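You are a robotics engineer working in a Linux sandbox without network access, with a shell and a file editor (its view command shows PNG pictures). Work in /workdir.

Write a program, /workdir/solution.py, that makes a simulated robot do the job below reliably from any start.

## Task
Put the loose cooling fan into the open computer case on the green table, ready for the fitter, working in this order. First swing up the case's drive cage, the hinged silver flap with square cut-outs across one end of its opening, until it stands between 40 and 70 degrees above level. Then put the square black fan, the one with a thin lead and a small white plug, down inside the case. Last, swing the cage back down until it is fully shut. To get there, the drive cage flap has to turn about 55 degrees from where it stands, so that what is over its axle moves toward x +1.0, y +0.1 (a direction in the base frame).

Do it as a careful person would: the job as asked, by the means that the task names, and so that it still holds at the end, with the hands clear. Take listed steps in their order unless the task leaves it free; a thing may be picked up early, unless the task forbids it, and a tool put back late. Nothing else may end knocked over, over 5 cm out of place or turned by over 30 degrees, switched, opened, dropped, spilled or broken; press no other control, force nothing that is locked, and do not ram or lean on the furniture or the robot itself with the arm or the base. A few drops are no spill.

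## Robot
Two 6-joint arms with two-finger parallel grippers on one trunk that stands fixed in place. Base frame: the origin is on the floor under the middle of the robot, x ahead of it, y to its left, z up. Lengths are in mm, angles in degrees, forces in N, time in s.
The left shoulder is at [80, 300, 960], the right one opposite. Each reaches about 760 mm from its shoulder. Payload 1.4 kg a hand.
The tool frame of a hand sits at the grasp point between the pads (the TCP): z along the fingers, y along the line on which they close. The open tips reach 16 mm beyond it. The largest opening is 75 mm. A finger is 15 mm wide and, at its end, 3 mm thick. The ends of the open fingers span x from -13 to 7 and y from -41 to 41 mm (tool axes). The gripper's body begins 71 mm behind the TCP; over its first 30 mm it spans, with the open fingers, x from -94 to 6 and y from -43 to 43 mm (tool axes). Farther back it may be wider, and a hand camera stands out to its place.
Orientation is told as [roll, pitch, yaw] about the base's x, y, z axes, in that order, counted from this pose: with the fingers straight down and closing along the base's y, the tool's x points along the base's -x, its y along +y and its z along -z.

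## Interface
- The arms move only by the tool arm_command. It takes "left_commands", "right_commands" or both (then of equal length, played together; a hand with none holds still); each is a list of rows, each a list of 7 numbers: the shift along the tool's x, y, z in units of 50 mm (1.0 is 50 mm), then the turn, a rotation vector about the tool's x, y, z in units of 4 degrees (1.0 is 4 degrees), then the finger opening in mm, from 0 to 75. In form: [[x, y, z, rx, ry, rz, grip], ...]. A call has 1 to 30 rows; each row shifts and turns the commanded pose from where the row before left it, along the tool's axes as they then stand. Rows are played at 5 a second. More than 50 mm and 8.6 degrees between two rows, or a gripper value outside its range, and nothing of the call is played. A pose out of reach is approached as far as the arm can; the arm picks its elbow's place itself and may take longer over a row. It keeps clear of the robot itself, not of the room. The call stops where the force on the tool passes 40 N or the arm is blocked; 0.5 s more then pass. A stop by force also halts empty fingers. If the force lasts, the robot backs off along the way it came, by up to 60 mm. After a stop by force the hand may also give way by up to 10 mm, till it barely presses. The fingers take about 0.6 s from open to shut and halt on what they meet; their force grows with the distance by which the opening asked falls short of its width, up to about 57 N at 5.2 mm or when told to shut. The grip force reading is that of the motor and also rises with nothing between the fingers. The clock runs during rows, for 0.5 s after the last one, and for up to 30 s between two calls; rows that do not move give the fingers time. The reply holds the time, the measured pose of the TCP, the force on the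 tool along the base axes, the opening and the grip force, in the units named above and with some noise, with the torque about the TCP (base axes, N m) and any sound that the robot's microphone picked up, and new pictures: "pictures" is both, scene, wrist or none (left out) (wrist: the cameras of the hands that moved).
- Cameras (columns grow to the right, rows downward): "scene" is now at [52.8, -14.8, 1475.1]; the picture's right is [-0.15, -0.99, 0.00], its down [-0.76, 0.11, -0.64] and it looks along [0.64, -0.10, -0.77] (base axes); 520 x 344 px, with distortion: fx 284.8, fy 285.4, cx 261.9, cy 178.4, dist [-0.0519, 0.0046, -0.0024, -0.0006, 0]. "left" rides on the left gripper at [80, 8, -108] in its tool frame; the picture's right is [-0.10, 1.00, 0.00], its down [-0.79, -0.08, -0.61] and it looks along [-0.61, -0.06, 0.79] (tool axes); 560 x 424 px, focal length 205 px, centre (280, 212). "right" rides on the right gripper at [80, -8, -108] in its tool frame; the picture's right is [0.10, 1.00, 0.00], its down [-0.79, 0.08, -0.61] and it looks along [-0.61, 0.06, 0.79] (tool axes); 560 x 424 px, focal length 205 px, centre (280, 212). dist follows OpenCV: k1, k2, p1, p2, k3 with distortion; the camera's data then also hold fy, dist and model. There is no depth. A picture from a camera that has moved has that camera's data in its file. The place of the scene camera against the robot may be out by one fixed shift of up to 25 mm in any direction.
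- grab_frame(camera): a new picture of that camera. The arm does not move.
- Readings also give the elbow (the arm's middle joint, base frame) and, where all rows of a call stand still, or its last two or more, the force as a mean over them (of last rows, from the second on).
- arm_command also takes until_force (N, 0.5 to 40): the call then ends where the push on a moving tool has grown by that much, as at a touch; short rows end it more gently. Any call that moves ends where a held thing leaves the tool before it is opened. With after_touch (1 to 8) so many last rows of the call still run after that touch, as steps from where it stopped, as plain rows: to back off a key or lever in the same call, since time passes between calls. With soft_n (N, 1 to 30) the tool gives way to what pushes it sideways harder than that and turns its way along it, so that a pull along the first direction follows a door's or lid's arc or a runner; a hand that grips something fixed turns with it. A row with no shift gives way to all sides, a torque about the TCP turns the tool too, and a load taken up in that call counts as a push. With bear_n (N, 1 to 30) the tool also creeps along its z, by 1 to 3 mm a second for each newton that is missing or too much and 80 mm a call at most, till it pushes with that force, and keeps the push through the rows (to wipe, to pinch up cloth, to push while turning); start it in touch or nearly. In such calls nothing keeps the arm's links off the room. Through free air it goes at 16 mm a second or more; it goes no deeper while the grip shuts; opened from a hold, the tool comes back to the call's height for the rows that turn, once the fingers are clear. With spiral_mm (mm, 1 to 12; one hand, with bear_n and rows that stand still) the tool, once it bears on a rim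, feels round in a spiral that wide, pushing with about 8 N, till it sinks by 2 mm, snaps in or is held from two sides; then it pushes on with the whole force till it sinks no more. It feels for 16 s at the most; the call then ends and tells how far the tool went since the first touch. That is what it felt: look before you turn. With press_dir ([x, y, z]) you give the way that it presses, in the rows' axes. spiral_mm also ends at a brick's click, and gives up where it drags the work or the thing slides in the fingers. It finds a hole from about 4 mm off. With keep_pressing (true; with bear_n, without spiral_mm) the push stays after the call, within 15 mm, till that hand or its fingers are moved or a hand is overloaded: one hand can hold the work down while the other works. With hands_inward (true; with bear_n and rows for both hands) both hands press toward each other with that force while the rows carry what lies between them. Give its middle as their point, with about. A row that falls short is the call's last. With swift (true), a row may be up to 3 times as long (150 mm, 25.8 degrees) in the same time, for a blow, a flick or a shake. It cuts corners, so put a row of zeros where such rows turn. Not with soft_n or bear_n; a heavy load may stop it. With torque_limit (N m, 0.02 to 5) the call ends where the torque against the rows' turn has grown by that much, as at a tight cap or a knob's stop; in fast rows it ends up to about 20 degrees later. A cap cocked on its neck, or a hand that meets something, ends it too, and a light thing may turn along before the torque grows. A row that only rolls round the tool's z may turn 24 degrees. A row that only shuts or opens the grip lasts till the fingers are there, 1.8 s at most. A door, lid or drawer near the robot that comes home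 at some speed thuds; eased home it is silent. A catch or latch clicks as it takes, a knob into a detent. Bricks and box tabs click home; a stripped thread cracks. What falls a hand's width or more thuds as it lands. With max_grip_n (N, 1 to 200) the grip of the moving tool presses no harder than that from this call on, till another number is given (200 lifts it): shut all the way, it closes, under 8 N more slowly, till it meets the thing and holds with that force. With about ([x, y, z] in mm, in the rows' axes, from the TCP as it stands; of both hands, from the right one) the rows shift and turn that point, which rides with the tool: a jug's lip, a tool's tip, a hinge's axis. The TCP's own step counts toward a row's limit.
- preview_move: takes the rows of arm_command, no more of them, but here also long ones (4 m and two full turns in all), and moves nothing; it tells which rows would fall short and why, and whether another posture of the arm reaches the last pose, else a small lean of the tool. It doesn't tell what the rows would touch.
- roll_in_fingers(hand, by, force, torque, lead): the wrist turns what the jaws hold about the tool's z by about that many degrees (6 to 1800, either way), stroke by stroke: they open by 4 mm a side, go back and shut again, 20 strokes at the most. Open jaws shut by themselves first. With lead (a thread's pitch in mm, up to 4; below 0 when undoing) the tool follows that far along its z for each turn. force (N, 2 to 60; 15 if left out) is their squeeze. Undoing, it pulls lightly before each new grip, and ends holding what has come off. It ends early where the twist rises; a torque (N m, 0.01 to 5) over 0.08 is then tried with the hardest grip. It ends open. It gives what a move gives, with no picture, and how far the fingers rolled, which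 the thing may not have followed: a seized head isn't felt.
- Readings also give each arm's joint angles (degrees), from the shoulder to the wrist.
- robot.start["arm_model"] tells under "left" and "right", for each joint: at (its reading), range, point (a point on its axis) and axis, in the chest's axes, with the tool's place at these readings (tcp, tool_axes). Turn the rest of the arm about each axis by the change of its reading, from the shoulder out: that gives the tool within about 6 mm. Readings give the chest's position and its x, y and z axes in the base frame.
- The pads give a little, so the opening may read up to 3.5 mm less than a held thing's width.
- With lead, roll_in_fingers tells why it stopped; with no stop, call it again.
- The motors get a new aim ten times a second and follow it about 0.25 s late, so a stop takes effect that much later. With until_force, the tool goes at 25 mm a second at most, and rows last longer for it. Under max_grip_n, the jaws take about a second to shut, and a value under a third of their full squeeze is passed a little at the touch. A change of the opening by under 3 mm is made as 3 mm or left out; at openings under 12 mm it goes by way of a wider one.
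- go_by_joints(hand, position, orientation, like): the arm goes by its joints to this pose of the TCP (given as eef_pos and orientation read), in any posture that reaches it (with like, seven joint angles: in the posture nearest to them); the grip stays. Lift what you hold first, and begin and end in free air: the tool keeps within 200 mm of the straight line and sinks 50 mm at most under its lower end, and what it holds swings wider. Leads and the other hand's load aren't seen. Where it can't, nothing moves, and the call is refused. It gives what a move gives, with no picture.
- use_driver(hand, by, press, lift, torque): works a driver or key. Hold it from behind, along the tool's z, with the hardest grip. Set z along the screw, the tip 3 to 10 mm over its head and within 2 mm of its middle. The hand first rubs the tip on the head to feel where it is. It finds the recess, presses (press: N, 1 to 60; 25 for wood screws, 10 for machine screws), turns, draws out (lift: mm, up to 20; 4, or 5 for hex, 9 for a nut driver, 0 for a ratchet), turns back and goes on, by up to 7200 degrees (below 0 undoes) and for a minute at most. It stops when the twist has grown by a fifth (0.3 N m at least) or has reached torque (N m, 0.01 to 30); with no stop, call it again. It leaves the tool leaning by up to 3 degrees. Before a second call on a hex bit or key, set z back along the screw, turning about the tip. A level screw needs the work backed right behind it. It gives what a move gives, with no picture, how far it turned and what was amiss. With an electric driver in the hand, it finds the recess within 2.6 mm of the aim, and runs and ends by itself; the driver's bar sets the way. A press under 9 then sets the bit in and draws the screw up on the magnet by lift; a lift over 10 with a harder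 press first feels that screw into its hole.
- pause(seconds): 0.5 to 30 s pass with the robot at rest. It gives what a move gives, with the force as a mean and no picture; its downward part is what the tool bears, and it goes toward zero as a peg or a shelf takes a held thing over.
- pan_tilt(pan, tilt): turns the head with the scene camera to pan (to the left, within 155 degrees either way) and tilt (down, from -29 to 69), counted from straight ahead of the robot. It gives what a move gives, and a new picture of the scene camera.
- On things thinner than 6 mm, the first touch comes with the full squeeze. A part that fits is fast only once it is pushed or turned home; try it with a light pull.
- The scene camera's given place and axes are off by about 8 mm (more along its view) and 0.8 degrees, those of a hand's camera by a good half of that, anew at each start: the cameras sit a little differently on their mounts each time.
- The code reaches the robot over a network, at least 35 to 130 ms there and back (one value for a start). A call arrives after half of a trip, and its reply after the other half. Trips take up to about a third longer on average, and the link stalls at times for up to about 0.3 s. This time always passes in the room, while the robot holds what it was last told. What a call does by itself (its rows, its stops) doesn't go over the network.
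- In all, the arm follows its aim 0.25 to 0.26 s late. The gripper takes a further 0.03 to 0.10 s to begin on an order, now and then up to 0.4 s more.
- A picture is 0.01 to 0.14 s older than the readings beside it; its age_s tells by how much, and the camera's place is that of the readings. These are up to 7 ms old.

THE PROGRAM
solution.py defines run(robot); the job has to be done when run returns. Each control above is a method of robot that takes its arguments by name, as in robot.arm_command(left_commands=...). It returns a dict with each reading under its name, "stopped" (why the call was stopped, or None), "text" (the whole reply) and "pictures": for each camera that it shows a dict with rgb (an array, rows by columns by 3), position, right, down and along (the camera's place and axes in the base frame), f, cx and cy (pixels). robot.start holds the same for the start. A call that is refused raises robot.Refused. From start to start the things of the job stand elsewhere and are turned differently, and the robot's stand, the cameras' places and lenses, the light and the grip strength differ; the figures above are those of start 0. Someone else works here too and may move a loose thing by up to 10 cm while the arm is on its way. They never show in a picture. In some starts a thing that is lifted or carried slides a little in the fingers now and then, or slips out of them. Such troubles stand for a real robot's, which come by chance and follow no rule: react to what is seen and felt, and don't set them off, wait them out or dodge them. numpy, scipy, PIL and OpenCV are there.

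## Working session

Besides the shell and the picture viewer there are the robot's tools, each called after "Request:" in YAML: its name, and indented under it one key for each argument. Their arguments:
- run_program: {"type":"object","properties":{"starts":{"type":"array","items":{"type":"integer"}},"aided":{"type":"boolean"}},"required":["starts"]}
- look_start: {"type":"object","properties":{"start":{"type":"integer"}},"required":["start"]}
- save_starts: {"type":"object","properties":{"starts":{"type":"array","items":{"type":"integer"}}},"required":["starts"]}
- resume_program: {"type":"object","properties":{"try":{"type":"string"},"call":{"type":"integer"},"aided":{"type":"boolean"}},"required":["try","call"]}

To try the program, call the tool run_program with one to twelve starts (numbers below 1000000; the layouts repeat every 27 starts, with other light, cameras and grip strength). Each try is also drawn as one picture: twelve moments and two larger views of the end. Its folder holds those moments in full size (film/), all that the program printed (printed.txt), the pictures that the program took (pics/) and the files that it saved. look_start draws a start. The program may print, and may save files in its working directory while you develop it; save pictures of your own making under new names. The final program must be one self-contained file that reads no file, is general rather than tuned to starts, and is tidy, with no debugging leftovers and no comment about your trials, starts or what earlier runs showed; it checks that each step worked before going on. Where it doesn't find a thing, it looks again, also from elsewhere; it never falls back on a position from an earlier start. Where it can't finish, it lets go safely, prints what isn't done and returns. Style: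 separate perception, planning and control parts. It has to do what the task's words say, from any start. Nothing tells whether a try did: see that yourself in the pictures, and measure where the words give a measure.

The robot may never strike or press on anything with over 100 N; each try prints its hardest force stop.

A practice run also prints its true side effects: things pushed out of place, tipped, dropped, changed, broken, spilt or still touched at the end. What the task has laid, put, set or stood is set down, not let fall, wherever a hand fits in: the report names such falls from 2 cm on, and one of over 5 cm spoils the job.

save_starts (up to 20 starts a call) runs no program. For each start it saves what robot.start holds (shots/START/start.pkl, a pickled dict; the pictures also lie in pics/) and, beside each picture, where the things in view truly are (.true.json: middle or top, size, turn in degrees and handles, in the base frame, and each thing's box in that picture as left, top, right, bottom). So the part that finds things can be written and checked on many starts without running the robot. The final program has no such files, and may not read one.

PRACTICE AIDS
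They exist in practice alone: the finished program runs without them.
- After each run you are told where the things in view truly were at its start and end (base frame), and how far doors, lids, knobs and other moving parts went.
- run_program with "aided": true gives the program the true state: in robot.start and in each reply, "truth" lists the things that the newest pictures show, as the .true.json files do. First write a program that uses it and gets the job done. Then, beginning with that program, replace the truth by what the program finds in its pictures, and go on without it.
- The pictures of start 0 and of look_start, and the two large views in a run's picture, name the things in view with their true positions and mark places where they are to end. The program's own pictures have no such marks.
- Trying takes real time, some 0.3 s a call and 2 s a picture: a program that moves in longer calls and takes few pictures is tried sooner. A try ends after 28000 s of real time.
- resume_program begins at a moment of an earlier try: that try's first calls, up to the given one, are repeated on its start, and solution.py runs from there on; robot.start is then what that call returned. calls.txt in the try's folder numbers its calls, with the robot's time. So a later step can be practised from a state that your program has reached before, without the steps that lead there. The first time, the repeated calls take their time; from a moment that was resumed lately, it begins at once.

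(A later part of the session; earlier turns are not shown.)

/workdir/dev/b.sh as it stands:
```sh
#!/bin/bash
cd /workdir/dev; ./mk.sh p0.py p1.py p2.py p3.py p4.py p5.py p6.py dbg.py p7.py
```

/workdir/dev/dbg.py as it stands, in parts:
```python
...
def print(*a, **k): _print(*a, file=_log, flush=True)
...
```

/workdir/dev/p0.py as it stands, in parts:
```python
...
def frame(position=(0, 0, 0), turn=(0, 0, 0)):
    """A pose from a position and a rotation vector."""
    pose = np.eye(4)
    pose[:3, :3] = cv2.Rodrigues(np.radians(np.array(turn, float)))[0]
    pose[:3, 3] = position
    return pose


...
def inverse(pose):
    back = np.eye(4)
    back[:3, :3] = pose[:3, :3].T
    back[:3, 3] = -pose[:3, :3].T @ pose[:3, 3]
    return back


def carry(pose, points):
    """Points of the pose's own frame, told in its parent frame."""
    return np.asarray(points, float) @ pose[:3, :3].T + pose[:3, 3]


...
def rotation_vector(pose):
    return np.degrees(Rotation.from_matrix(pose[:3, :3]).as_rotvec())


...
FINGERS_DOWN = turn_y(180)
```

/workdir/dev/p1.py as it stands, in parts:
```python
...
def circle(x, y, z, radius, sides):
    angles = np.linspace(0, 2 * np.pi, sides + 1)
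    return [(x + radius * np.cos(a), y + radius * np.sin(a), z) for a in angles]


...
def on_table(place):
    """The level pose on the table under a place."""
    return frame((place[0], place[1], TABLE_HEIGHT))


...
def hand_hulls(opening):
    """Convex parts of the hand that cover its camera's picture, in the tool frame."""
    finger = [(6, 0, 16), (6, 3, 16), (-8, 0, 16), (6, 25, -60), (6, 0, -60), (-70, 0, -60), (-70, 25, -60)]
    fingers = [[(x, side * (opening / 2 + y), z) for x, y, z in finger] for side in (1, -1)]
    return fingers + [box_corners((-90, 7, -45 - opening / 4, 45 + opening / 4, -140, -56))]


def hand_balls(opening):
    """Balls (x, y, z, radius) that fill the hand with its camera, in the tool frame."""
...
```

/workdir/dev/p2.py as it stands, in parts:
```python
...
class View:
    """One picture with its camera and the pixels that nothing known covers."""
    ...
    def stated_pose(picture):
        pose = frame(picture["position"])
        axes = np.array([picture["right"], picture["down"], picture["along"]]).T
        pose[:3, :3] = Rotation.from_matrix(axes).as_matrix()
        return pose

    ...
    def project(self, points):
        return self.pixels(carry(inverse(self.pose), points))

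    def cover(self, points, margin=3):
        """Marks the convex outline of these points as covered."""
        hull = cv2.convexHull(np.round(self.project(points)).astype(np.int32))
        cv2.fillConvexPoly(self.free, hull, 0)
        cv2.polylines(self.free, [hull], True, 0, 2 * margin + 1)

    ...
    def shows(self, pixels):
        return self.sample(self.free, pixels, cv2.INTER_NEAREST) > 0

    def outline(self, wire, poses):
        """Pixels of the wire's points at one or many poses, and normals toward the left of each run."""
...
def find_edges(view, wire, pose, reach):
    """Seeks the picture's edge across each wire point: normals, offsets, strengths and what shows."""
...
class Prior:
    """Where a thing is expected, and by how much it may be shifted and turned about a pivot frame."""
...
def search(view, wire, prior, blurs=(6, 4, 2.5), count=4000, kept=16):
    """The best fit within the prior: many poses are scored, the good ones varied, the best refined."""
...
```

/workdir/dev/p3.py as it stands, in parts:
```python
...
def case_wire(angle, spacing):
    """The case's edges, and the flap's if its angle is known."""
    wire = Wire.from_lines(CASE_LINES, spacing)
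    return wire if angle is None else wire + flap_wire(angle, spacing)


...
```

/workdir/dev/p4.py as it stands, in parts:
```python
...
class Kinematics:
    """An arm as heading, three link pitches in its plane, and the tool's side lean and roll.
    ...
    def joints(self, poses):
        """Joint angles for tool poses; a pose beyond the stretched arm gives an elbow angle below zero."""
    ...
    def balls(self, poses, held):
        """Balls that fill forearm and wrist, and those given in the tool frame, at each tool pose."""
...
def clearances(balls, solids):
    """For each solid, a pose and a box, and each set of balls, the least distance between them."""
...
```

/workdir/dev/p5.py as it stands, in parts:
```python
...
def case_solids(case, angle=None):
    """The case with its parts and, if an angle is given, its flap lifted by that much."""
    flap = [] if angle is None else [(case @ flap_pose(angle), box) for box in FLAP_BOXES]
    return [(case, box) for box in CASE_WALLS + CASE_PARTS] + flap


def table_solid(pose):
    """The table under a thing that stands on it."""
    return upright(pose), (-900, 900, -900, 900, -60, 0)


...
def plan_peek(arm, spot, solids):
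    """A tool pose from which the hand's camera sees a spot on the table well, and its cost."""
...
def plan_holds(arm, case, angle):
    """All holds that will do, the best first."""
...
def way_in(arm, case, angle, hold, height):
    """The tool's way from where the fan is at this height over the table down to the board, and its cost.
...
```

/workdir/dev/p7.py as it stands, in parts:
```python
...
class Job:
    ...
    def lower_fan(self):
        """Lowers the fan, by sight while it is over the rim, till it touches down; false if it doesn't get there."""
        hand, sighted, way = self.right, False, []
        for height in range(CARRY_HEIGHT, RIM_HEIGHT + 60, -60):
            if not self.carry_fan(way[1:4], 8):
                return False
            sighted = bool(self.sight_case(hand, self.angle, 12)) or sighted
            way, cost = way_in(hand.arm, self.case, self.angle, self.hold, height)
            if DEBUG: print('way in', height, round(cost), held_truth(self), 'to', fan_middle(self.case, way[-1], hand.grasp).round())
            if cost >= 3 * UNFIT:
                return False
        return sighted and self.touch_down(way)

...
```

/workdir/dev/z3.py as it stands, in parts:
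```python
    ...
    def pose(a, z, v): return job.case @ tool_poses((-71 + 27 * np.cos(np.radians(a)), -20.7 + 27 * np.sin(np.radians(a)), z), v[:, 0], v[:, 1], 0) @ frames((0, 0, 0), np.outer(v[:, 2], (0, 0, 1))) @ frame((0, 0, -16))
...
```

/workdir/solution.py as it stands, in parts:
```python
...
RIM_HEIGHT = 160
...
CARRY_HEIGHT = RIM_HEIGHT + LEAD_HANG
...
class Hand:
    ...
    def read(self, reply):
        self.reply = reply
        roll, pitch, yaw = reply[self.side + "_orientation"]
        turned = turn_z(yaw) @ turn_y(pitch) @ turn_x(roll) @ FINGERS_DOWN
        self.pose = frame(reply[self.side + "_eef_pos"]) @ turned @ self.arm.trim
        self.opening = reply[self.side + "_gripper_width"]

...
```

```bash
cd /workdir/dev; mkdir -p old6; cp p?.py dbg.py old6/; sed -n 261,288p p7.py; python3 - <<'E'
s=open('/workdir/dev/p7.py').read()
s=s.replace("""        for height in range(CARRY_HEIGHT, RIM_HEIGHT + 60, -60):
""","""        for height in range(CARRY_HEIGHT, RIM_HEIGHT, -60):
""")
open('/workdir/dev/p7.py','w').write(s)
E
./b.sh; grep -n "range(CARRY_HEIGHT" ../solution.py
```

```text
    def lower_fan(self):
        """Lowers the fan, by sight while it is over the rim, till it touches down; false if it doesn't get there."""
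        hand, sighted, way = self.right, False, []
        for height in range(CARRY_HEIGHT, RIM_HEIGHT + 60, -60):
            if not self.carry_fan(way[1:4], 8):
                return False
            sighted = bool(self.sight_case(hand, self.angle, 12)) or sighted
            way, cost = way_in(hand.arm, self.case, self.angle, self.hold, height)
            if DEBUG: print('way in', height, round(cost), held_truth(self), 'to', fan_middle(self.case, way[-1], hand.grasp).round())
            if cost >= 3 * UNFIT:
                return False
        return sighted and self.touch_down(way)

    def touch_down(self, way):
        """Takes the fan down the way and on till it stands; if held up, tries again a little farther out or in."""
        hand = self.right
        planned = way[-1][2, 3]
        way, outward = way + [shifted(way[-1], (0, 0, -25))], unit(way[-1][:3, 2] * (1, 1, 0))
        for aside, first in ((0, 0), (10, -5), (-10, -5), (0, -5)):
            steps = [shifted(pose, aside * outward) for pose in way[first:]]
            self.carry_fan(steps[:1] + halved(steps), 5, leash=35)
            short = hand.pose[2, 3] - planned
            if DEBUG: hand.look(); print('down', aside, round(short), held_truth(self))
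            if short < 12 or not self.holds_fan():
                break
            hand.relax()
        return short < 30
1512:        for height in range(CARRY_HEIGHT, RIM_HEIGHT, -60):
```

Request:
run_program:
  starts: [141,60,87,137,125]
  aided: true

```text
start 141: the program ran to its end; ended at 555 s after 279 calls; force stops 0; side effects: none; picture: runs/059_start141/film.png
truly, at the start (base frame, mm): drive cage flap middle [637.0, 272.0, 932.0], turned to -0.0 degrees (shut 0.0, open 95.0); case fan middle [579.0, 2.0, 794.0], turned 121.0 degrees; computer case middle [550.0, 303.0, 860.0], turned -97.0 degrees; processor fan rotor middle [477.0, 291.0, 844.0], turned to -0.0 degrees (shut 0.0, open 360.0); card slot cover middle [365.0, 216.0, 841.0], turned -97.0 degrees; power supply fan rotor middle [400.0, 444.0, 883.0], turned to 0.0 degrees (shut 0.0, open 360.0); low-profile memory module middle [550.0, 283.0, 805.0], turned -97.0 degrees; fan plug middle [470.0, -104.0, 782.0], turned 180.0 degrees; dust brush middle [677.0, -210.0, 786.0], turned -180.0 degrees; graphics card middle [692.0, -342.0, 787.0], turned -180.0 degrees; fan lead middle [554.0, -45.0, 782.0]; fan rotor middle [579.0, 2.0, 796.0], turned to 0.0 degrees (shut 0.0, open 360.0); top grey drawer cabinet drawer middle [528.0, -230.0, 537.0], slid to 0.0 (shut 0.0, open 315.0); pass stamp middle [680.0, -30.0, 815.0], turned -100.0 degrees; top blue drawer cabinet drawer middle [528.0, 110.0, 537.0], slid to 0.0 (shut 0.0, open 315.0)
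truly, at the end (base frame, mm): drive cage flap middle [637.0, 272.0, 932.0], turned to -0.0 degrees (shut 0.0, open 95.0); case fan middle [437.0, 193.0, 844.0], turned -96.0 degrees; computer case middle [550.0, 303.0, 860.0], turned -97.0 degrees; card slot cover middle [365.0, 216.0, 841.0], turned -97.0 degrees; processor fan rotor middle [477.0, 291.0, 844.0], turned to 24.0 degrees (shut 0.0, open 360.0); fan plug middle [488.0, 262.0, 858.0], turned 57.0 degrees; fan rotor middle [439.0, 192.0, 844.0], turned to -13.0 degrees (shut 0.0, open 360.0); kitchen scale middle [530.0, 620.0, 789.0], turned -90.0 degrees; fan lead middle [472.0, 214.0, 821.0]; low-profile memory module middle [550.0, 283.0, 805.0], turned -97.0 degrees; graphics card middle [692.0, -342.0, 787.0], turned -180.0 degrees; dust brush middle [677.0, -210.0, 786.0], turned -180.0 degrees
truly, parts that move: drive cage flap turns from 0 (shut) to 95 (open) degrees: -0 at the start, -0 to 55.7 on the way, -0 at the end; processor fan rotor turns from 0 (shut) to 360 (open) degrees: -0 at the start, -0 to 64.2 on the way, 24 at the end; power supply fan rotor turns from 0 (shut) to 360 (open) degrees: 0 at the start, 0 to 0 on the way, 0 at the end; fan rotor turns from 0 (shut) to 360 (open) degrees: 0 at the start, -26.8 to 0 on the way, -13 at the end; top grey drawer cabinet drawer slides from 0 (shut) to 315 (open) mm: 0 at the start, 0 to 0 on the way, 0 at the end; top blue drawer cabinet drawer slides from 0 (shut) to 315 (open) mm: 0 at the start, 0 to 0 on the way, 0 at the end; kitchen scale tare button slides from 0 (shut) to 2 (open) mm: -0 at the start, -0 to -0 on the way, -0 at the end; second blue drawer cabinet drawer slides from 0 (shut) to 315 (open) mm: 0 at the start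, 0 to 0 on the way, 0 at the end

start 60: the program ran to its end; ended at 339 s after 183 calls; force stops 0; side effects: none; picture: runs/059_start60/film.png
truly, at the start (base frame, mm): drive cage flap middle [637.0, 272.0, 932.0], turned to -0.0 degrees (shut 0.0, open 95.0); case fan middle [579.0, 2.0, 794.0], turned 121.0 degrees; computer case middle [550.0, 303.0, 860.0], turned -97.0 degrees; processor fan rotor middle [477.0, 291.0, 844.0], turned to 0.0 degrees (shut 0.0, open 360.0); card slot cover middle [365.0, 216.0, 841.0], turned -97.0 degrees; power supply fan rotor middle [400.0, 444.0, 883.0], turned to -0.0 degrees (shut 0.0, open 360.0); low-profile memory module middle [550.0, 283.0, 805.0], turned -97.0 degrees; fan plug middle [470.0, -104.0, 782.0], turned 180.0 degrees; dust brush middle [677.0, -210.0, 786.0], turned -180.0 degrees; graphics card middle [692.0, -342.0, 787.0], turned -180.0 degrees; fan lead middle [554.0, -45.0, 782.0]; kitchen scale middle [530.0, 620.0, 789.0], turned -90.0 degrees; fan rotor middle [579.0, 2.0, 796.0], turned to 0.0 degrees (shut 0.0, open 360.0); top grey drawer cabinet drawer middle [528.0, -230.0, 537.0], slid to 0.0 (shut 0.0, open 315.0); pass stamp middle [680.0, -30.0, 815.0], turned -100.0 degrees; top blue drawer cabinet drawer middle [528.0, 110.0, 537.0], slid to 0.0 (shut 0.0, open 315.0)
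truly, at the end (base frame, mm): drive cage flap middle [637.0, 272.0, 932.0], turned to -0.0 degrees (shut 0.0, open 95.0); case fan middle [412.0, 206.0, 824.0], turned 163.0 degrees; computer case middle [550.0, 303.0, 860.0], turned -97.0 degrees; card slot cover middle [365.0, 216.0, 841.0], turned -97.0 degrees; processor fan rotor middle [477.0, 291.0, 844.0], turned to 9.5 degrees (shut 0.0, open 360.0); fan plug middle [484.0, 261.0, 857.0], turned 18.0 degrees; fan rotor middle [412.0, 206.0, 825.0], turned to -17.6 degrees (shut 0.0, open 360.0); kitchen scale middle [530.0, 620.0, 789.0], turned -90.0 degrees; fan lead middle [454.0, 209.0, 817.0]; graphics card middle [692.0, -342.0, 787.0], turned -180.0 degrees; low-profile memory module middle [550.0, 283.0, 805.0], turned -97.0 degrees; dust brush middle [677.0, -210.0, 786.0], turned -180.0 degrees
truly, parts that move: drive cage flap turns from 0 (shut) to 95 (open) degrees: -0 at the start, -0 to 58.7 on the way, -0 at the end; processor fan rotor turns from 0 (shut) to 360 (open) degrees: 0 at the start, -3.9 to 13.9 on the way, 9.5 at the end; power supply fan rotor turns from 0 (shut) to 360 (open) degrees: -0 at the start, -0 to -0 on the way, -0 at the end; fan rotor turns from 0 (shut) to 360 (open) degrees: 0 at the start, -22.9 to 0 on the way, -17.6 at the end; top grey drawer cabinet drawer slides from 0 (shut) to 315 (open) mm: 0 at the start, 0 to 0 on the way, 0 at the end; top blue drawer cabinet drawer slides from 0 (shut) to 315 (open) mm: 0 at the start, 0 to 0 on the way, 0 at the end; kitchen scale tare button slides from 0 (shut) to 2 (open) mm: -0 at the start, -0 to -0 on the way, -0 at the end; second blue drawer cabinet drawer slides from 0 (shut) to 315 (open) mm: 0 at the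 start, 0 to 0 on the way, 0 at the end

start 87: the program ran to its end; ended at 349 s after 188 calls; force stops 0; side effects: none; picture: runs/059_start87/film.png
truly, at the start (base frame, mm): drive cage flap middle [637.0, 272.0, 932.0], turned to -0.0 degrees (shut 0.0, open 95.0); case fan middle [579.0, 2.0, 794.0], turned 121.0 degrees; computer case middle [550.0, 303.0, 860.0], turned -97.0 degrees; processor fan rotor middle [477.0, 291.0, 844.0], turned to 0.0 degrees (shut 0.0, open 360.0); card slot cover middle [365.0, 216.0, 841.0], turned -97.0 degrees; power supply fan rotor middle [400.0, 444.0, 883.0], turned to 0.0 degrees (shut 0.0, open 360.0); low-profile memory module middle [550.0, 283.0, 805.0], turned -97.0 degrees; fan plug middle [470.0, -104.0, 782.0], turned 180.0 degrees; dust brush middle [677.0, -210.0, 786.0], turned -180.0 degrees; graphics card middle [692.0, -342.0, 787.0], turned -180.0 degrees; fan lead middle [554.0, -45.0, 782.0]; kitchen scale middle [530.0, 620.0, 789.0], turned -90.0 degrees; fan rotor middle [579.0, 2.0, 796.0], turned to 0.0 degrees (shut 0.0, open 360.0); top grey drawer cabinet drawer middle [528.0, -230.0, 537.0], slid to 0.0 (shut 0.0, open 315.0); pass stamp middle [680.0, -30.0, 815.0], turned -100.0 degrees; top blue drawer cabinet drawer middle [528.0, 110.0, 537.0], slid to 0.0 (shut 0.0, open 315.0)
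truly, at the end (base frame, mm): drive cage flap middle [637.0, 272.0, 932.0], turned to -0.0 degrees (shut 0.0, open 95.0); case fan middle [398.0, 198.0, 824.0], turned 173.0 degrees; computer case middle [550.0, 303.0, 860.0], turned -97.0 degrees; processor fan rotor middle [477.0, 291.0, 844.0], turned to -8.9 degrees (shut 0.0, open 360.0); card slot cover middle [365.0, 216.0, 841.0], turned -97.0 degrees; fan plug middle [491.0, 258.0, 857.0], turned 38.0 degrees; fan rotor middle [398.0, 197.0, 826.0], turned to -35.7 degrees (shut 0.0, open 360.0); kitchen scale middle [530.0, 620.0, 789.0], turned -90.0 degrees; fan lead middle [451.0, 212.0, 817.0]; low-profile memory module middle [550.0, 283.0, 805.0], turned -97.0 degrees; graphics card middle [692.0, -342.0, 787.0], turned -180.0 degrees; dust brush middle [677.0, -210.0, 786.0], turned -180.0 degrees
truly, parts that move: drive cage flap turns from 0 (shut) to 95 (open) degrees: -0 at the start, -0 to 55.1 on the way, -0 at the end; processor fan rotor turns from 0 (shut) to 360 (open) degrees: 0 at the start, -8.9 to 1 on the way, -8.9 at the end; power supply fan rotor turns from 0 (shut) to 360 (open) degrees: 0 at the start, 0 to 0 on the way, 0 at the end; fan rotor turns from 0 (shut) to 360 (open) degrees: 0 at the start, -35.7 to 0 on the way, -35.7 at the end; top grey drawer cabinet drawer slides from 0 (shut) to 315 (open) mm: 0 at the start, 0 to 0 on the way, 0 at the end; top blue drawer cabinet drawer slides from 0 (shut) to 315 (open) mm: 0 at the start, 0 to 0 on the way, 0 at the end; kitchen scale tare button slides from 0 (shut) to 2 (open) mm: -0 at the start, -0 to -0 on the way, -0 at the end; second blue drawer cabinet drawer slides from 0 (shut) to 315 (open) mm: 0 at the start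, 0 to 0 on the way, 0 at the end

start 137: the program ran to its end; ended at 335 s after 179 calls; force stops 0; side effects: none; picture: runs/059_start137/film.png
truly, at the start (base frame, mm): drive cage flap middle [613.0, 296.0, 932.0], turned to -0.0 degrees (shut 0.0, open 95.0); case fan middle [564.0, -46.0, 792.0], turned -151.0 degrees; computer case middle [522.0, 309.0, 860.0], turned -85.0 degrees; processor fan rotor middle [453.0, 283.0, 844.0], turned to -0.0 degrees (shut 0.0, open 360.0); card slot cover middle [358.0, 186.0, 841.0], turned -85.0 degrees; low-profile memory module middle [525.0, 289.0, 805.0], turned -85.0 degrees; fan plug middle [470.0, -104.0, 783.0], turned -180.0 degrees; dust brush middle [677.0, -210.0, 786.0], turned -180.0 degrees; graphics card middle [692.0, -342.0, 787.0], turned -180.0 degrees; fan rotor middle [564.0, -46.0, 794.0], turned to -0.0 degrees (shut 0.0, open 360.0); fan lead middle [502.0, -14.0, 781.0]; top grey drawer cabinet drawer middle [528.0, -230.0, 537.0], slid to 0.0 (shut 0.0, open 315.0); pass stamp middle [680.0, -30.0, 815.0], turned -100.0 degrees; top blue drawer cabinet drawer middle [528.0, 110.0, 537.0], slid to 0.0 (shut 0.0, open 315.0)
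truly, at the end (base frame, mm): drive cage flap middle [613.0, 296.0, 932.0], turned to -0.0 degrees (shut 0.0, open 95.0); case fan middle [434.0, 217.0, 841.0], turned -167.0 degrees; computer case middle [522.0, 309.0, 860.0], turned -85.0 degrees; power supply fan rotor middle [347.0, 417.0, 883.0], turned to 0.0 degrees (shut 0.0, open 360.0); fan lead middle [400.0, 230.0, 874.0]; processor fan rotor middle [453.0, 283.0, 844.0], turned to 0.0 degrees (shut 0.0, open 360.0); card slot cover middle [358.0, 186.0, 841.0], turned -85.0 degrees; fan rotor middle [435.0, 215.0, 841.0], turned to -10.0 degrees (shut 0.0, open 360.0); low-profile memory module middle [525.0, 289.0, 805.0], turned -85.0 degrees; kitchen scale middle [530.0, 620.0, 789.0], turned -90.0 degrees; graphics card middle [692.0, -342.0, 787.0], turned -180.0 degrees
truly, parts that move: drive cage flap turns from 0 (shut) to 95 (open) degrees: -0 at the start, -0 to 58.6 on the way, -0 at the end; processor fan rotor turns from 0 (shut) to 360 (open) degrees: -0 at the start, -0 to -0 on the way, 0 at the end; fan rotor turns from 0 (shut) to 360 (open) degrees: -0 at the start, -23.1 to -0 on the way, -10 at the end; top grey drawer cabinet drawer slides from 0 (shut) to 315 (open) mm: 0 at the start, 0 to 0 on the way, 0 at the end; top blue drawer cabinet drawer slides from 0 (shut) to 315 (open) mm: 0 at the start, 0 to 0 on the way, 0 at the end; power supply fan rotor turns from 0 (shut) to 360 (open) degrees: 0 at the start, 0 to 0 on the way, 0 at the end; kitchen scale tare button slides from 0 (shut) to 2 (open) mm: -0 at the start, -0 to -0 on the way, -0 at the end

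start 125: the program ran to its end; ended at 343 s after 186 calls; force stops 0; side effects: none; picture: runs/059_start125/film.png
truly, at the start (base frame, mm): drive cage flap middle [622.0, 278.0, 932.0], turned to -0.0 degrees (shut 0.0, open 95.0); case fan middle [586.0, -117.0, 794.0], turned 92.0 degrees; computer case middle [534.0, 305.0, 860.0], turned -94.0 degrees; processor fan rotor middle [462.0, 290.0, 844.0], turned to -0.0 degrees (shut 0.0, open 360.0); card slot cover middle [353.0, 209.0, 841.0], turned -94.0 degrees; low-profile memory module middle [535.0, 285.0, 805.0], turned -94.0 degrees; fan plug middle [471.0, -105.0, 783.0], turned 171.0 degrees; fan lead middle [551.0, -140.0, 785.0]; fan rotor middle [586.0, -117.0, 795.0], turned to 0.0 degrees (shut 0.0, open 360.0); dust brush middle [677.0, -210.0, 786.0], turned -180.0 degrees; graphics card middle [692.0, -342.0, 787.0], turned -180.0 degrees; kitchen scale middle [530.0, 620.0, 789.0], turned -90.0 degrees; top grey drawer cabinet drawer middle [528.0, -230.0, 537.0], slid to 0.0 (shut 0.0, open 315.0); pass stamp middle [680.0, -30.0, 815.0], turned -100.0 degrees; top blue drawer cabinet drawer middle [528.0, 110.0, 537.0], slid to 0.0 (shut 0.0, open 315.0)
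truly, at the end (base frame, mm): drive cage flap middle [622.0, 278.0, 932.0], turned to -0.0 degrees (shut 0.0, open 95.0); case fan middle [393.0, 199.0, 825.0], turned 174.0 degrees; computer case middle [534.0, 305.0, 860.0], turned -94.0 degrees; processor fan rotor middle [462.0, 290.0, 844.0], turned to -0.0 degrees (shut 0.0, open 360.0); card slot cover middle [353.0, 209.0, 841.0], turned -94.0 degrees; fan rotor middle [394.0, 199.0, 826.0], turned to 22.8 degrees (shut 0.0, open 360.0); fan plug middle [449.0, 214.0, 807.0], turned 31.0 degrees; kitchen scale middle [530.0, 620.0, 789.0], turned -90.0 degrees; low-profile memory module middle [535.0, 285.0, 805.0], turned -94.0 degrees; graphics card middle [692.0, -342.0, 787.0], turned -180.0 degrees; dust brush middle [677.0, -210.0, 786.0], turned -180.0 degrees
truly, parts that move: drive cage flap turns from 0 (shut) to 95 (open) degrees: -0 at the start, -0 to 57.8 on the way, -0 at the end; processor fan rotor turns from 0 (shut) to 360 (open) degrees: -0 at the start, -0 to -0 on the way, -0 at the end; fan rotor turns from 0 (shut) to 360 (open) degrees: 0 at the start, -10.3 to 24.3 on the way, 22.8 at the end; top grey drawer cabinet drawer slides from 0 (shut) to 315 (open) mm: 0 at the start, 0 to 0 on the way, 0 at the end; top blue drawer cabinet drawer slides from 0 (shut) to 315 (open) mm: 0 at the start, 0 to 0 on the way, 0 at the end; power supply fan rotor turns from 0 (shut) to 360 (open) degrees: 0 at the start, 0 to 0 on the way, 0 at the end; kitchen scale tare button slides from 0 (shut) to 2 (open) mm: -0 at the start, -0 to -0 on the way, -0 at the end
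```

```bash
cd /workdir/runs; for r in 059_start141 059_start60 059_start87 059_start137 059_start125; do echo "== $r"; sed -n '/^hold (/,$p' $r/log.txt | grep "^hold \|case fit\|trim\|^way in [0-9]* [0-9]\|^down\|^left\|^out\|HELD\|STOP\|change" | sed 's/  */ /g' | cut -c1-150 | awk '/^out/{print; skip=1; next} /^hold/{skip=0} !skip'; done
```

```text
== 059_start141
hold (25, 38, 90) [ 59. 64. 68. 71. 76. 3329.]
 case fit 11 0.0 0
way in 420 73 fan [-52. -69. 418.] t116 true [-34. -57. 391.] t67 z[340. 443.] to [-105. -120. 67.]
 case fit 12 0.0 0
way in 360 72 fan [-51. -69. 361.] t116 true [-35. -55. 334.] t67 z[283. 385.] to [-105. -120. 67.]
 case fit 13 0.44 120
way in 300 71 fan [-66. -69. 290.] t112 true [-48. -64. 256.] t71 z[200. 313.] to [-105. -120. 67.]
 case fit 14 0.41 198
way in 240 70 fan [-48. -99. 242.] t109 true [-35. -95. 208.] t75 z[150. 266.] to [-105. -120. 67.]
 case fit 15 0.4 227
way in 180 72 fan [ -63. -100. 179.] t102 true [ -49. -103. 145.] t81 z[ 88. 201.] to [-105. -120. 67.]
left True 0.0 [ 0.3 0.2 41. ]
out true [575.0, -39.0, 820.0] y107.0 t90 z[ 0. 80.]
hold (25, 38, 90) [ 59. 64. 68. 71. 76. 3305.]
 case fit 22 0.0 0
way in 420 74 fan [-51. -69. 417.] t116 true [-36. -72. 386.] t67 z[330. 442.] to [-103. -121. 67.]
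 case fit 23 0.0 0
way in 360 73 fan [-49. -70. 361.] t117 true [-36. -72. 330.] t66 z[274. 385.] to [-103. -121. 67.]
 case fit 24 0.61 128
 trim [-0.8 2.9 3.1] [546.3 307. 800. ][ 0. -0. -6.5]
way in 300 72 fan [-39. -77. 273.] t112 true [-35. -74. 269.] t68 z[212. 326.] to [-103. -123. 66.]
 case fit 25 0.62 177
 trim [-1.7 3.1 3. ] [542.8 309.8 799.1][ 0. -0. -6.5]
way in 240 72 fan [-74. -93. 239.] t108 true [-73. -93. 234.] t72 z[177. 292.] to [-103. -124. 65.]
 case fit 26 0.57 190
way in 180 72 fan [-77. -89. 183.] t100 true [-78. -93. 181.] t80 z[126. 236.] plug [-43. -36. 79.] to [-103. -124. 65.]
 carry 435.4 [-101. -121. 68.] err [ 2. 2. 29.] lag 55 w 24.6 HELD
down 0 4 fan [-101. -121. 68.] t91 true [-102. -130. 72.] t88 z[ 26. 119.]
left True 0.0 [-2.5 -2.2 27.4]
out true [437.0, 193.0, 844.0] y-96.0 t90 z[ 23. 106.] plug [488.0, 262.0, 858.0]
== 059_start60
hold (25, 32, 90) [65. 67. 69. 74. 77. 80.]
 case fit 11 0.0 0
way in 420 60 fan [-49. -68. 420.] t117 true [-35. -74. 392.] t67 z[336. 447.] to [-102. -119. 70.]
 case fit 12 0.0 0
way in 360 59 fan [-51. -71. 376.] t116 true [-39. -78. 349.] t67 z[293. 405.] to [-102. -119. 70.]
 case fit 13 0.85 155
 trim [-1.6 3.1 2.2] [544.1 309.4 798.9][ 0. 0. -6.2]
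way in 300 65 fan [-49. -78. 274.] t107 true [-50. -80. 274.] t73 z[216. 332.] to [-100. -121. 69.]
 case fit 14 0.85 176
 trim [-2.4 3.3 2. ] [543.2 308.5 799.6][ 0. 0. -6.2]
way in 240 67 fan [-73. -88. 242.] t108 true [-75. -90. 242.] t73 z[184. 299.] to [-102. -122. 68.]
 case fit 15 0.8 204
 trim [-1.7 3.3 1.8] [544.7 314.6 798.2][ 0. 0. -6.2]
way in 180 71 fan [-75. -95. 183.] t102 true [-76. -95. 185.] t79 z[130. 240.] plug [-55. -52. 79.] to [ -99. -121. 69.]
down 0 -11 fan [ -98. -112. 58.] t94 true [-100. -120. 69.] t86 z[ 26. 112.]
left True 0.0 [-0.6 -1.8 23.6]
out true [412.0, 206.0, 824.0] y163.0 t15 z[18. 70.] plug [484.0, 261.0, 857.0]
== 059_start87
hold (25, 38, 90) [62. 66. 69. 72. 77. 80.]
 case fit 11 0.0 0
way in 420 73 fan [-36. -67. 419.] t117 true [-20. -73. 392.] t66 z[337. 447.] to [-104. -121. 67.]
 case fit 12 0.0 0
way in 360 73 fan [-37. -68. 366.] t118 true [-22. -73. 338.] t66 z[283. 393.] to [-104. -121. 67.]
 case fit 13 0.78 145
 trim [-0.9 2.9 3.3] [545.2 306.9 800.8][ 0. 0. -6.9]
way in 300 71 fan [-51. -78. 267.] t109 true [-50. -81. 265.] t71 z[208. 323.] to [ -99. -122. 66.]
 case fit 14 0.76 177
 trim [-1.3 3. 3.2] [544.2 307.6 799.8][ 0. 0. -6.9]
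way in 240 73 fan [-72. -90. 247.] t108 true [-72. -93. 244.] t72 z[187. 301.] to [-102. -125. 65.]
 case fit 15 0.72 201
 trim [-0.9 3. 2.7] [546.3 313.9 798.1][ 0. 0. -6.9]
way in 180 72 fan [-91. -99. 193.] t103 true [-89. -99. 189.] t77 z[134. 244.] to [-102. -122. 66.]
 carry 230.5 [ -99. -113. 61.] err [ 3. 7. 21.] lag 40 w 24.8 HELD
down 0 -4 fan [ -99. -113. 61.] t94 true [-100. -122. 68.] t86 z[ 27. 109.]
left True 0.0 [-1. -1.7 36.2]
out true [398.0, 198.0, 825.0] y173.0 t19 z[20. 69.] plug [491.0, 258.0, 857.0]
== 059_start137
hold (25, 32, 0) [57. 58. 58. 59. 61. 61.]
 case fit 11 0.0 0
way in 420 65 fan [-65. -67. 425.] t61 true [-75. -65. 438.] t118 z[385. 491.] to [-112. -105. 71.]
 case fit 12 0.88 19
way in 360 64 fan [-64. -65. 359.] t61 true [-74. -62. 371.] t118 z[318. 424.] to [-112. -105. 71.]
 case fit 13 0.98 65
way in 300 62 fan [-63. -78. 280.] t68 true [-73. -73. 292.] t110 z[235. 350.] to [-112. -105. 71.]
 case fit 14 0.93 77
 trim [-0.3 -1.9 -1.2] [527.8 303.3 775.1][-0. -0. 5.1]
way in 240 60 fan [-69. -89. 267.] t73 true [-74. -89. 268.] t107 z[211. 326.] to [-111. -105. 71.]
 case fit 15 0.87 222
 trim [ 0.2 -2.3 -1.3] [531. 304.9 777.4][ 0. -0. 5.1]
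way in 180 53 fan [ -95. -105. 175.] t82 true [ -93. -104. 178.] t97 z[123. 233.] to [-108. -103. 75.]
down 0 -11 fan [ -99. -100. 63.] t88 true [-100. -99. 70.] t92 z[ 23. 117.]
left True 0.0 [-0.5 -0.1 35.4]
out true [434.0, 216.0, 841.0] y-166.0 t71 z[ 17. 105.]
== 059_start125
hold (25, 38, 90) [ 55. 3081. 61. 67. 68. 68.]
 case fit 11 0.0 0
way in 420 77 fan [-76. -60. 421.] t118 true [-74. -64. 419.] t58 z[365. 472.] to [-100. -122. 66.]
 case fit 12 0.0 0
way in 360 76 fan [-74. -60. 362.] t118 true [-75. -64. 359.] t58 z[306. 413.] to [-100. -122. 66.]
 case fit 13 0.82 108
 trim [-1.2 -0.9 -2.9] [540.5 307.1 781.7][-0. 0. -3.5]
way in 300 98 fan [-73. -76. 287.] t117 true [-72. -77. 285.] t62 z[229. 340.] to [ -99. -121. 67.]
 case fit 14 0.79 180
 trim [-1.6 -0.8 -3.2] [537.9 304.6 780.2][-0. 0. -3.5]
way in 240 73 fan [-68. -87. 239.] t112 true [-69. -92. 236.] t67 z[180. 292.] to [-101. -121. 67.]
 case fit 15 0.77 216
 trim [-0.9 -0.7 -3.1] [537.5 308.1 782.8][-0. 0. -3.5]
way in 180 75 fan [-73. -92. 179.] t103 true [-73. -95. 179.] t76 z[125. 233.] to [-104. -121. 67.]
 carry 230.9 [-100. -107. 59.] err [ 4. 11. 17.] lag 41 w 24.7 HELD
down 0 -8 fan [-100. -108. 58.] t94 true [ -96. -117. 68.] t86 z[ 25. 111.]
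left True 0.0 [-0.9 0.1 38.2]
out true [394.0, 199.0, 825.0] y174.0 t16 z[18. 71.]
```

```bash
cd /workdir/dev; grep "^calib\|^flap\|^scene" ../runs/059_start141/log.txt; grep -A1 "case fit [2-4] " ../runs/059_start141/log.txt; cat > e52.py <<'E'
import sys,pickle,numpy as np,cv2
src=''.join(open(f'/workdir/dev/p{i}.py').read()+'\n' for i in range(6)); DEBUG=False; exec(src)
def load(p):
    d=pickle.load(open(f'/workdir/runs/{p}.pkl','rb')); pic=list(d['pictures'].values())[0]
    v=View(pic,d['pose']); v.free=d['free']; return d,v
def draw(v,wire,pose,im):
    px,_=v.outline(wire,pose); _,found,st,sh=find_edges(v,wire,pose,2); g=st*np.exp(-(found/1.2)**2)
    for p,a,s in zip(px,g,sh):
        if s: cv2.circle(im,tuple(np.round((p+.5)*2*4).astype(int)),6,(0,int(255*a),int(255*(1-a))),-1,cv2.LINE_AA,2)
if __name__=='__main__':
    case=frame((550,303,780),(0,0,-7)); ims=[]
    for n in sys.argv[2:]:
        d,v=load(f'059_start141/v{n}')
        fit=search(v,case_wire(float(sys.argv[1]),6),Prior(case,frame(v.pose[:3,3]),18,4),count=20000,kept=30)
        print(n,round(fit.share,2),fit.shown,fit.pose[:3,3].round(),rotation_vector(fit.pose).round(1))
        im=cv2.resize(v.rgb[:,:,::-1],None,fx=2,fy=2,interpolation=cv2.INTER_CUBIC); im=np.clip(255*(im/255.)**0.7,0,255).astype(np.uint8)
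        draw(v,case_wire(float(sys.argv[1]),6),fit.pose,im); ims.append(im[:520])
    cv2.imwrite('a.png',np.vstack(ims))
E
python3 e52.py 55.5 14 15 26
```

```text
calib left 0.78 [-1.6  1.2  3. ]
calib left 0.97 [-1.7  1.3  2.5]
calib right 0.87 [ 2.2 -3.6 -0.8]
scene 1 0.8 [540.  301.1 789.5][-0.  -0.3 -6.5]
flap 0.0 0.9 true -0.0
flap 55.5 0.85 true 55.7
scene 5 0.8 [539.  299.5 791.6][-0.3 -0.4 -6.6]
flap 55.0 0.82 true 55.2
scene 18 0.79 [539.3 299.6 791.6][-0.3 -0.4 -6.6]
flap 54.5 0.88 true 54.3
flap 54.0 0.78 true 54.3
flap 0.0 0.91 true -0.0
  case fit 2 0.86 209
     trim [-1.7  0.2 -3.8] [557.7 300.1 775. ][-0.  -0.  -6.5]
--
  case fit 3 0.88 241
     trim [-1.4 -0.6 -3.7] [556.2 300.1 776. ][ 0.   0.  -6.5]
--
  case fit 4 0.84 183
     trim [-1.6  0.1 -3.8] [556.9 298.9 774.8][ 0.   0.  -6.5]
14 0.5 220 [561. 336. 806.] [ 1.1 -3.5 -4.2]
15 0.38 302 [527. 352. 796.] [ 2.1 -2.3 -1.8]
26 0.47 171 [535. 283. 790.] [ 1.6  3.3 -9.3]
```

View /workdir/dev/a.png

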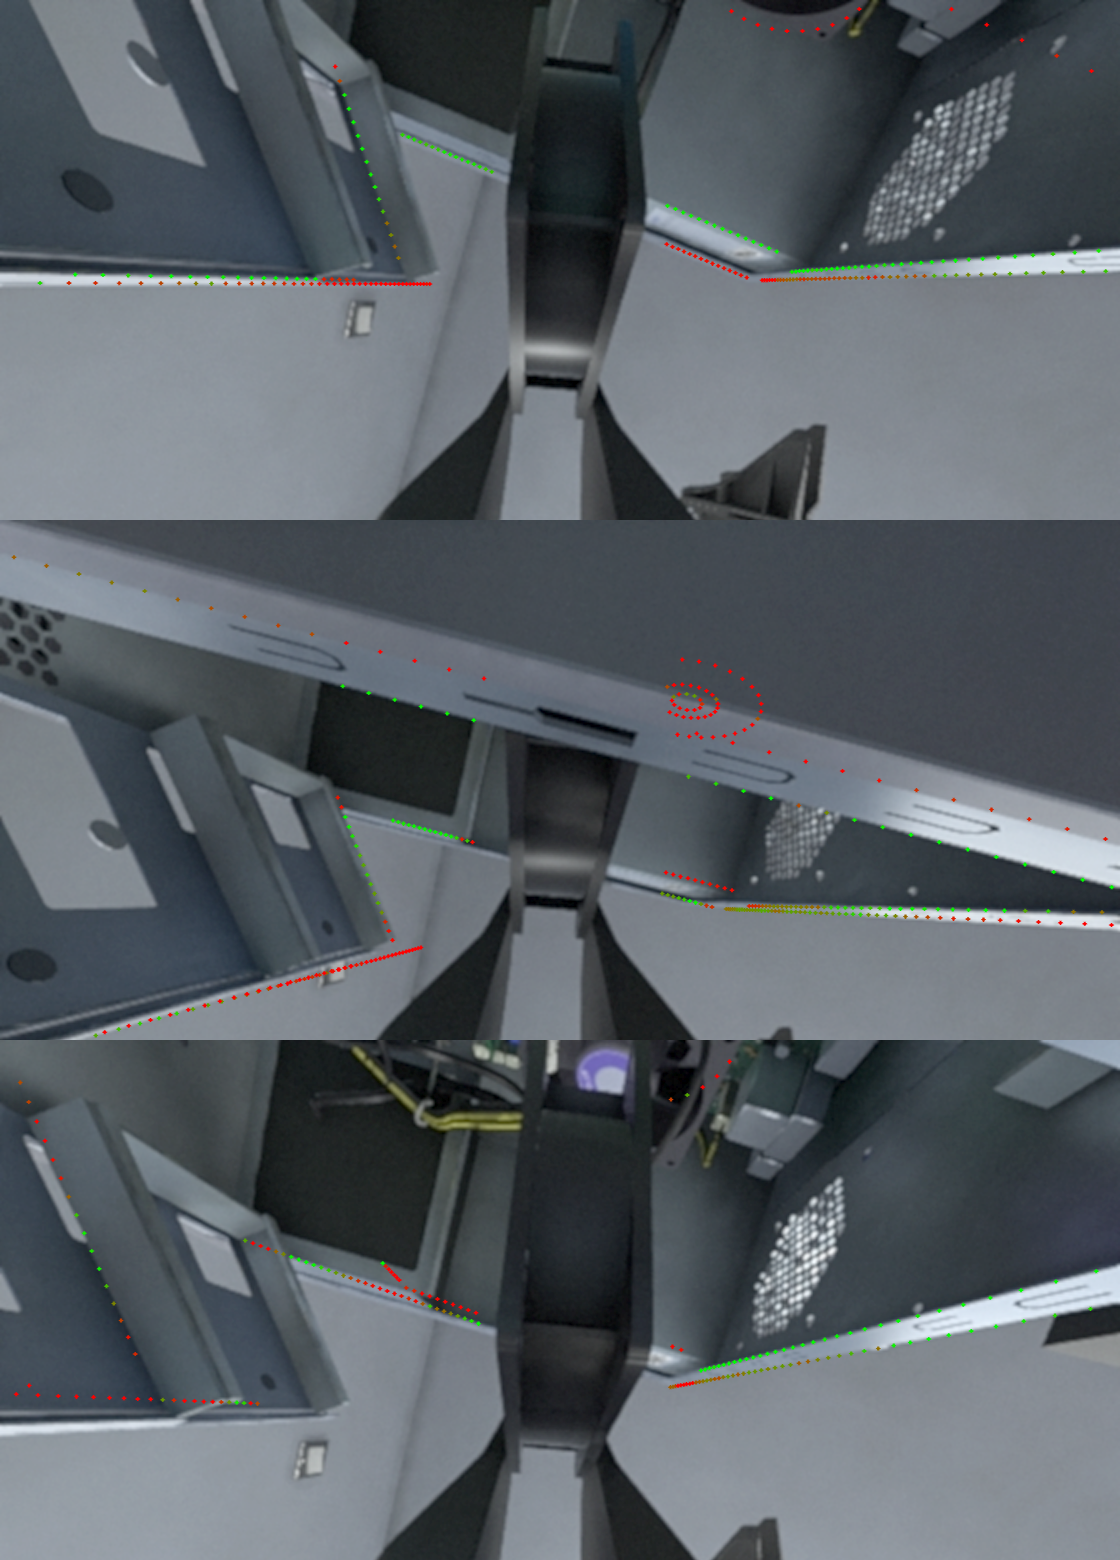

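```bash
cd /workdir/dev; cp old6/p7.py p7.py; cat > e53.py <<'E'
from e52 import *
ims=[]
for n,ang,trim0 in (('13',55.5,0),('14',55.5,0),('24',55,0),('25',55,1)):
    d,v=load(f'059_start141/v{n}')
    if not trim0:
        mount=inverse(d['tool'])@v.pose; v.pose=d['tool']@frame(turn=(-1.5,3,3))@mount
    case=frame((544,308,799.5),(0,0,-6.5)); w=case_wire(ang,6)
    fit=search(v,w,Prior(case,frame(v.pose[:3,3]),5,1),count=6000,kept=20)
    print(n,round(fit.share,2),fit.shown,round(fit.merit),fit.pose[:3,3].round(),rotation_vector(fit.pose).round(1))
    im=cv2.resize(v.rgb[:,:,::-1],None,fx=2,fy=2,interpolation=cv2.INTER_CUBIC); im=np.clip(255*(im/255.)**0.7,0,255).astype(np.uint8)
    draw(v,w,fit.pose,im); ims.append(im[:330])
cv2.imwrite('a.png',np.vstack(ims))
E
python3 e53.py
```

```text
13 0.62 141 32 [543. 308. 800.] [-0.1 -0.  -6.5]
14 0.55 202 30 [546. 308. 798.] [-0.4  0.3 -6.9]
24 0.61 130 28 [544. 307. 799.] [-0.2 -0.2 -6.7]
25 0.62 177 38 [545. 311. 800.] [ 0.4 -0.2 -7. ]
```

View /workdir/dev/a.png

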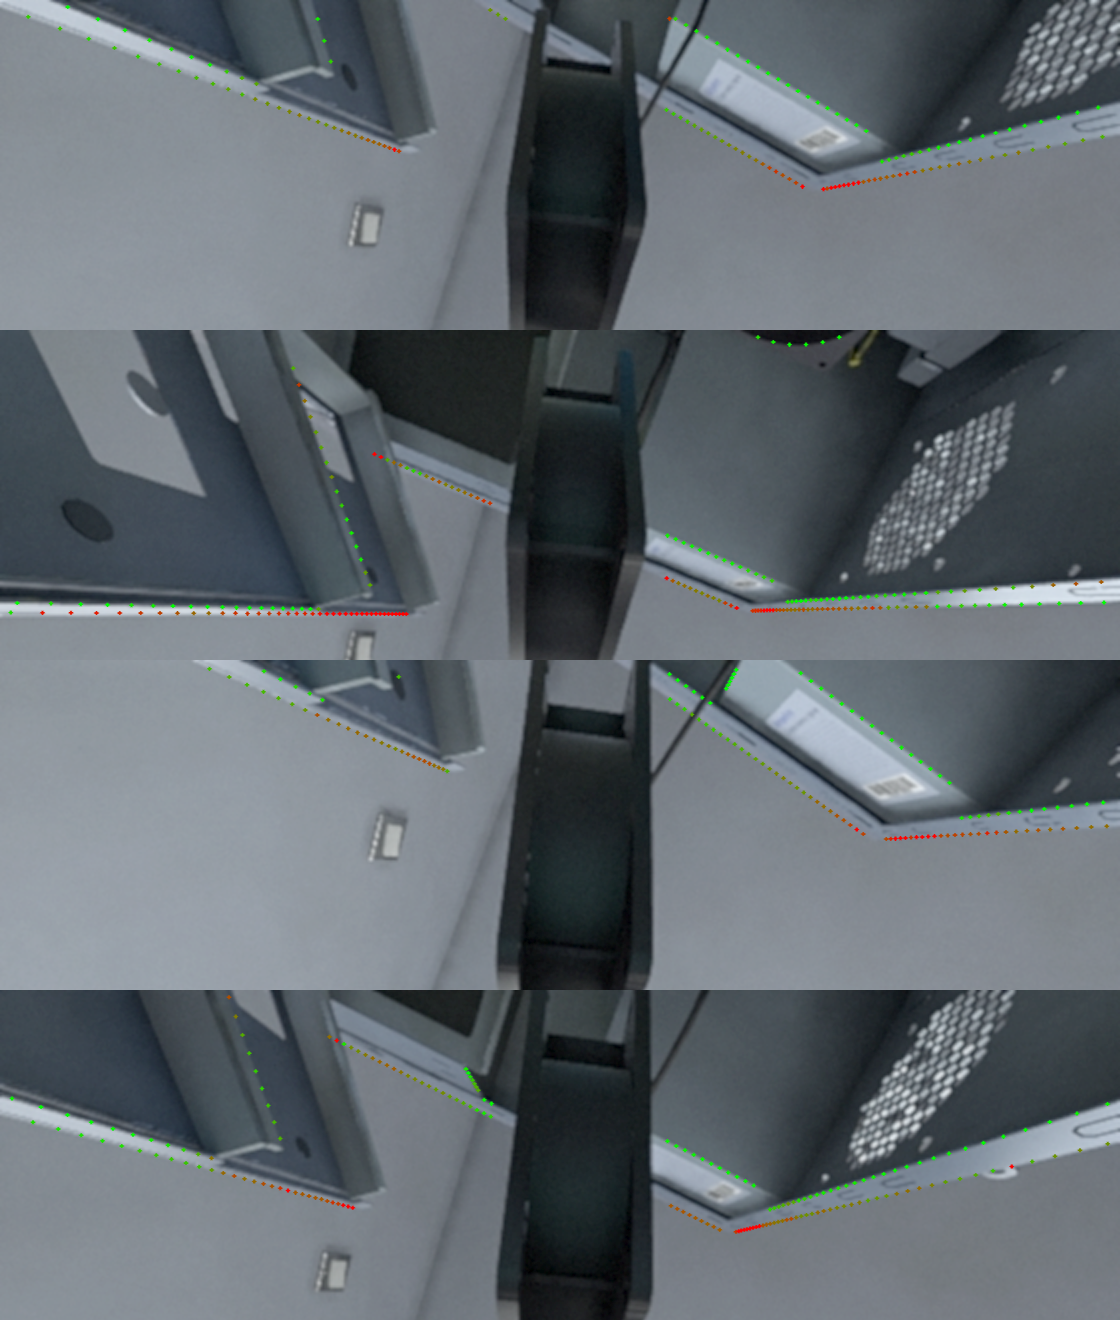

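```bash
cd /workdir/dev; cat > e54.py <<'E'
import pickle,json,numpy as np
src=''.join(open(f'/workdir/dev/p{i}.py').read()+'\n' for i in range(6)); DEBUG=False; exec(src)
np.set_printoptions(suppress=True,linewidth=200)
for s in (0,2,6,11,13,14,17,24):
    st=pickle.load(open(f'/workdir/shots/{s}/start.pkl','rb')); arm=Kinematics(st,'right')
    T=json.load(open(f'/workdir/shots/{s}/pics/000_scene.true.json'))
    T=T if isinstance(T,list) else T.get('things',T)
    c=[t for t in T if t['name']=='computer case'][0]; case=frame((*c['centre'][:2],780),(0,0,c['yaw']+90))
    solids=case_solids(case,55)+[table_solid(on_table((0,0)))]
    mount=inverse(frame(st['right_eef_pos'])@FINGERS_DOWN)@View.stated_pose(st['pictures']['right'])
    for spot in ((-70,-90,170),(-70,-110,150)):
        pose,cost=plan_peek(arm,case@frame(spot),solids)
        v=View(st['pictures']['right'],pose@mount)
        for h in hand_hulls(75): v.cover(carry(pose,h))
        w=case_wire(55,6); px,_=v.outline(w,case)
        print(s,spot,round(cost),'tool',carry(inverse(case),pose[:3,3]).round(),'cam',carry(inverse(case),v.pose[:3,3]).round(),'j',arm.joints(pose[None])[0].round(),'shown',v.shows(px).sum(),'cooler',v.project(carry(case,[(-71,-21,71)])).round(),'clear',clearances(arm.balls(pose[None],hand_balls(75)),solids).min().round())
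    h=plan_holds(arm,case,55)[0]; way,_=way_in(arm,case,55,h,240); print('     way in joints',arm.joints(np.array([way[0],way[-1]])).round().tolist())
E
python3 e54.py
```

```text
0 (-70, -90, 170) 2 tool [-123. -107.  279.] cam [-245. -152.  309.] j [24. 39. 26. 75.  1. -1.] shown 365 cooler [[339.  62.]] clear 107.0
0 (-70, -110, 150) 1 tool [-118. -125.  263.] cam [-241. -165.  299.] j [22. 41. 26. 76.  0. -1.] shown 377 cooler [[354.  81.]] clear 88.0
     way in joints [[25.0, 44.0, 24.0, 67.0, -7.0, 16.0], [25.0, 60.0, 25.0, 75.0, -7.0, 17.0]]
2 (-70, -90, 170) 3 tool [-118. -142.  274.] cam [-204. -242.  287.] j [52. 43. 26. 64. -1.  1.] shown 393 cooler [[322.  69.]] clear 100.0
2 (-70, -110, 150) 2 tool [-113. -160.  258.] cam [-195. -261.  280.] j [50. 43. 26. 67.  2. -2.] shown 400 cooler [[325.  98.]] clear 84.0
     way in joints [[56.0, 45.0, 34.0, 37.0, -27.0, 30.0], [58.0, 65.0, 21.0, 58.0, -29.0, 33.0]]
6 (-70, -90, 170) 3 tool [-107. -151.  267.] cam [-165. -266.  277.] j [52. 45. 24. 62.  0. -0.] shown 394 cooler [[310.  70.]] clear 93.0
6 (-70, -110, 150) 2 tool [-106. -166.  256.] cam [-169. -278.  274.] j [51. 45. 25. 66. -1.  1.] shown 398 cooler [[314.  98.]] clear 81.0
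     way in joints [[48.0, 48.0, 29.0, 38.0, 23.0, -26.0], [51.0, 66.0, 19.0, 54.0, 20.0, -26.0]]
11 (-70, -90, 170) 2 tool [-125. -119.  275.] cam [-240. -184.  296.] j [28. 42. 25. 69. -1.  1.] shown 379 cooler [[336.  60.]] clear 102.0
11 (-70, -110, 150) 2 tool [-124. -132.  257.] cam [-239. -194.  285.] j [27. 43. 25. 70. -1.  1.] shown 396 cooler [[342.  88.]] clear 82.0
     way in joints [[30.0, 45.0, 27.0, 53.0, -17.0, 25.0], [31.0, 62.0, 24.0, 66.0, -17.0, 27.0]]
13 (-70, -90, 170) 2 tool [-129. -117.  278.] cam [-241. -187.  300.] j [35. 41. 25. 70.  0. -0.] shown 383 cooler [[331.  65.]] clear 105.0
13 (-70, -110, 150) 2 tool [-122. -137.  259.] cam [-236. -201.  289.] j [33. 42. 26. 72. -0.  0.] shown 398 cooler [[347.  90.]] clear 84.0
     way in joints [[37.0, 44.0, 28.0, 56.0, -15.0, 26.0], [38.0, 62.0, 24.0, 68.0, -16.0, 27.0]]
14 (-70, -90, 170) 1 tool [-113. -109.  282.] cam [-226. -168.  323.] j [26. 38. 25. 81. -1.  1.] shown 363 cooler [[332.  78.]] clear 109.0
14 (-70, -110, 150) 1 tool [-107. -124.  264.] cam [-219. -181.  312.] j [24. 40. 25. 82. -0.  0.] shown 378 cooler [[342.  98.]] clear 89.0
     way in joints [[26.0, 37.0, 33.0, 68.0, -10.0, 26.0], [27.0, 53.0, 38.0, 73.0, -10.0, 27.0]]
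17 (-70, -90, 170) 3 tool [-110. -146.  267.] cam [-180. -260.  281.] j [53. 44. 24. 64. -2.  2.] shown 393 cooler [[314.  76.]] clear 93.0
17 (-70, -110, 150) 2 tool [-102. -164.  256.] cam [-167. -279.  277.] j [51. 44. 25. 67.  1. -1.] shown 396 cooler [[318. 101.]] clear 81.0
     way in joints [[50.0, 48.0, 28.0, 41.0, 23.0, -27.0], [51.0, 65.0, 20.0, 56.0, 22.0, -28.0]]
24 (-70, -90, 170) 3 tool [-134. -133.  272.] cam [-235. -221.  281.] j [36. 44. 25. 62. -1.  1.] shown 397 cooler [[325.  61.]] clear 98.0
24 (-70, -110, 150) 3 tool [-126. -152.  255.] cam [-228. -237.  272.] j [34. 45. 24. 65. -1.  1.] shown 406 cooler [[336.  89.]] clear 81.0
     way in joints [[42.0, 47.0, 28.0, 50.0, -31.0, 32.0], [41.0, 65.0, 21.0, 53.0, -29.0, 33.0]]
```

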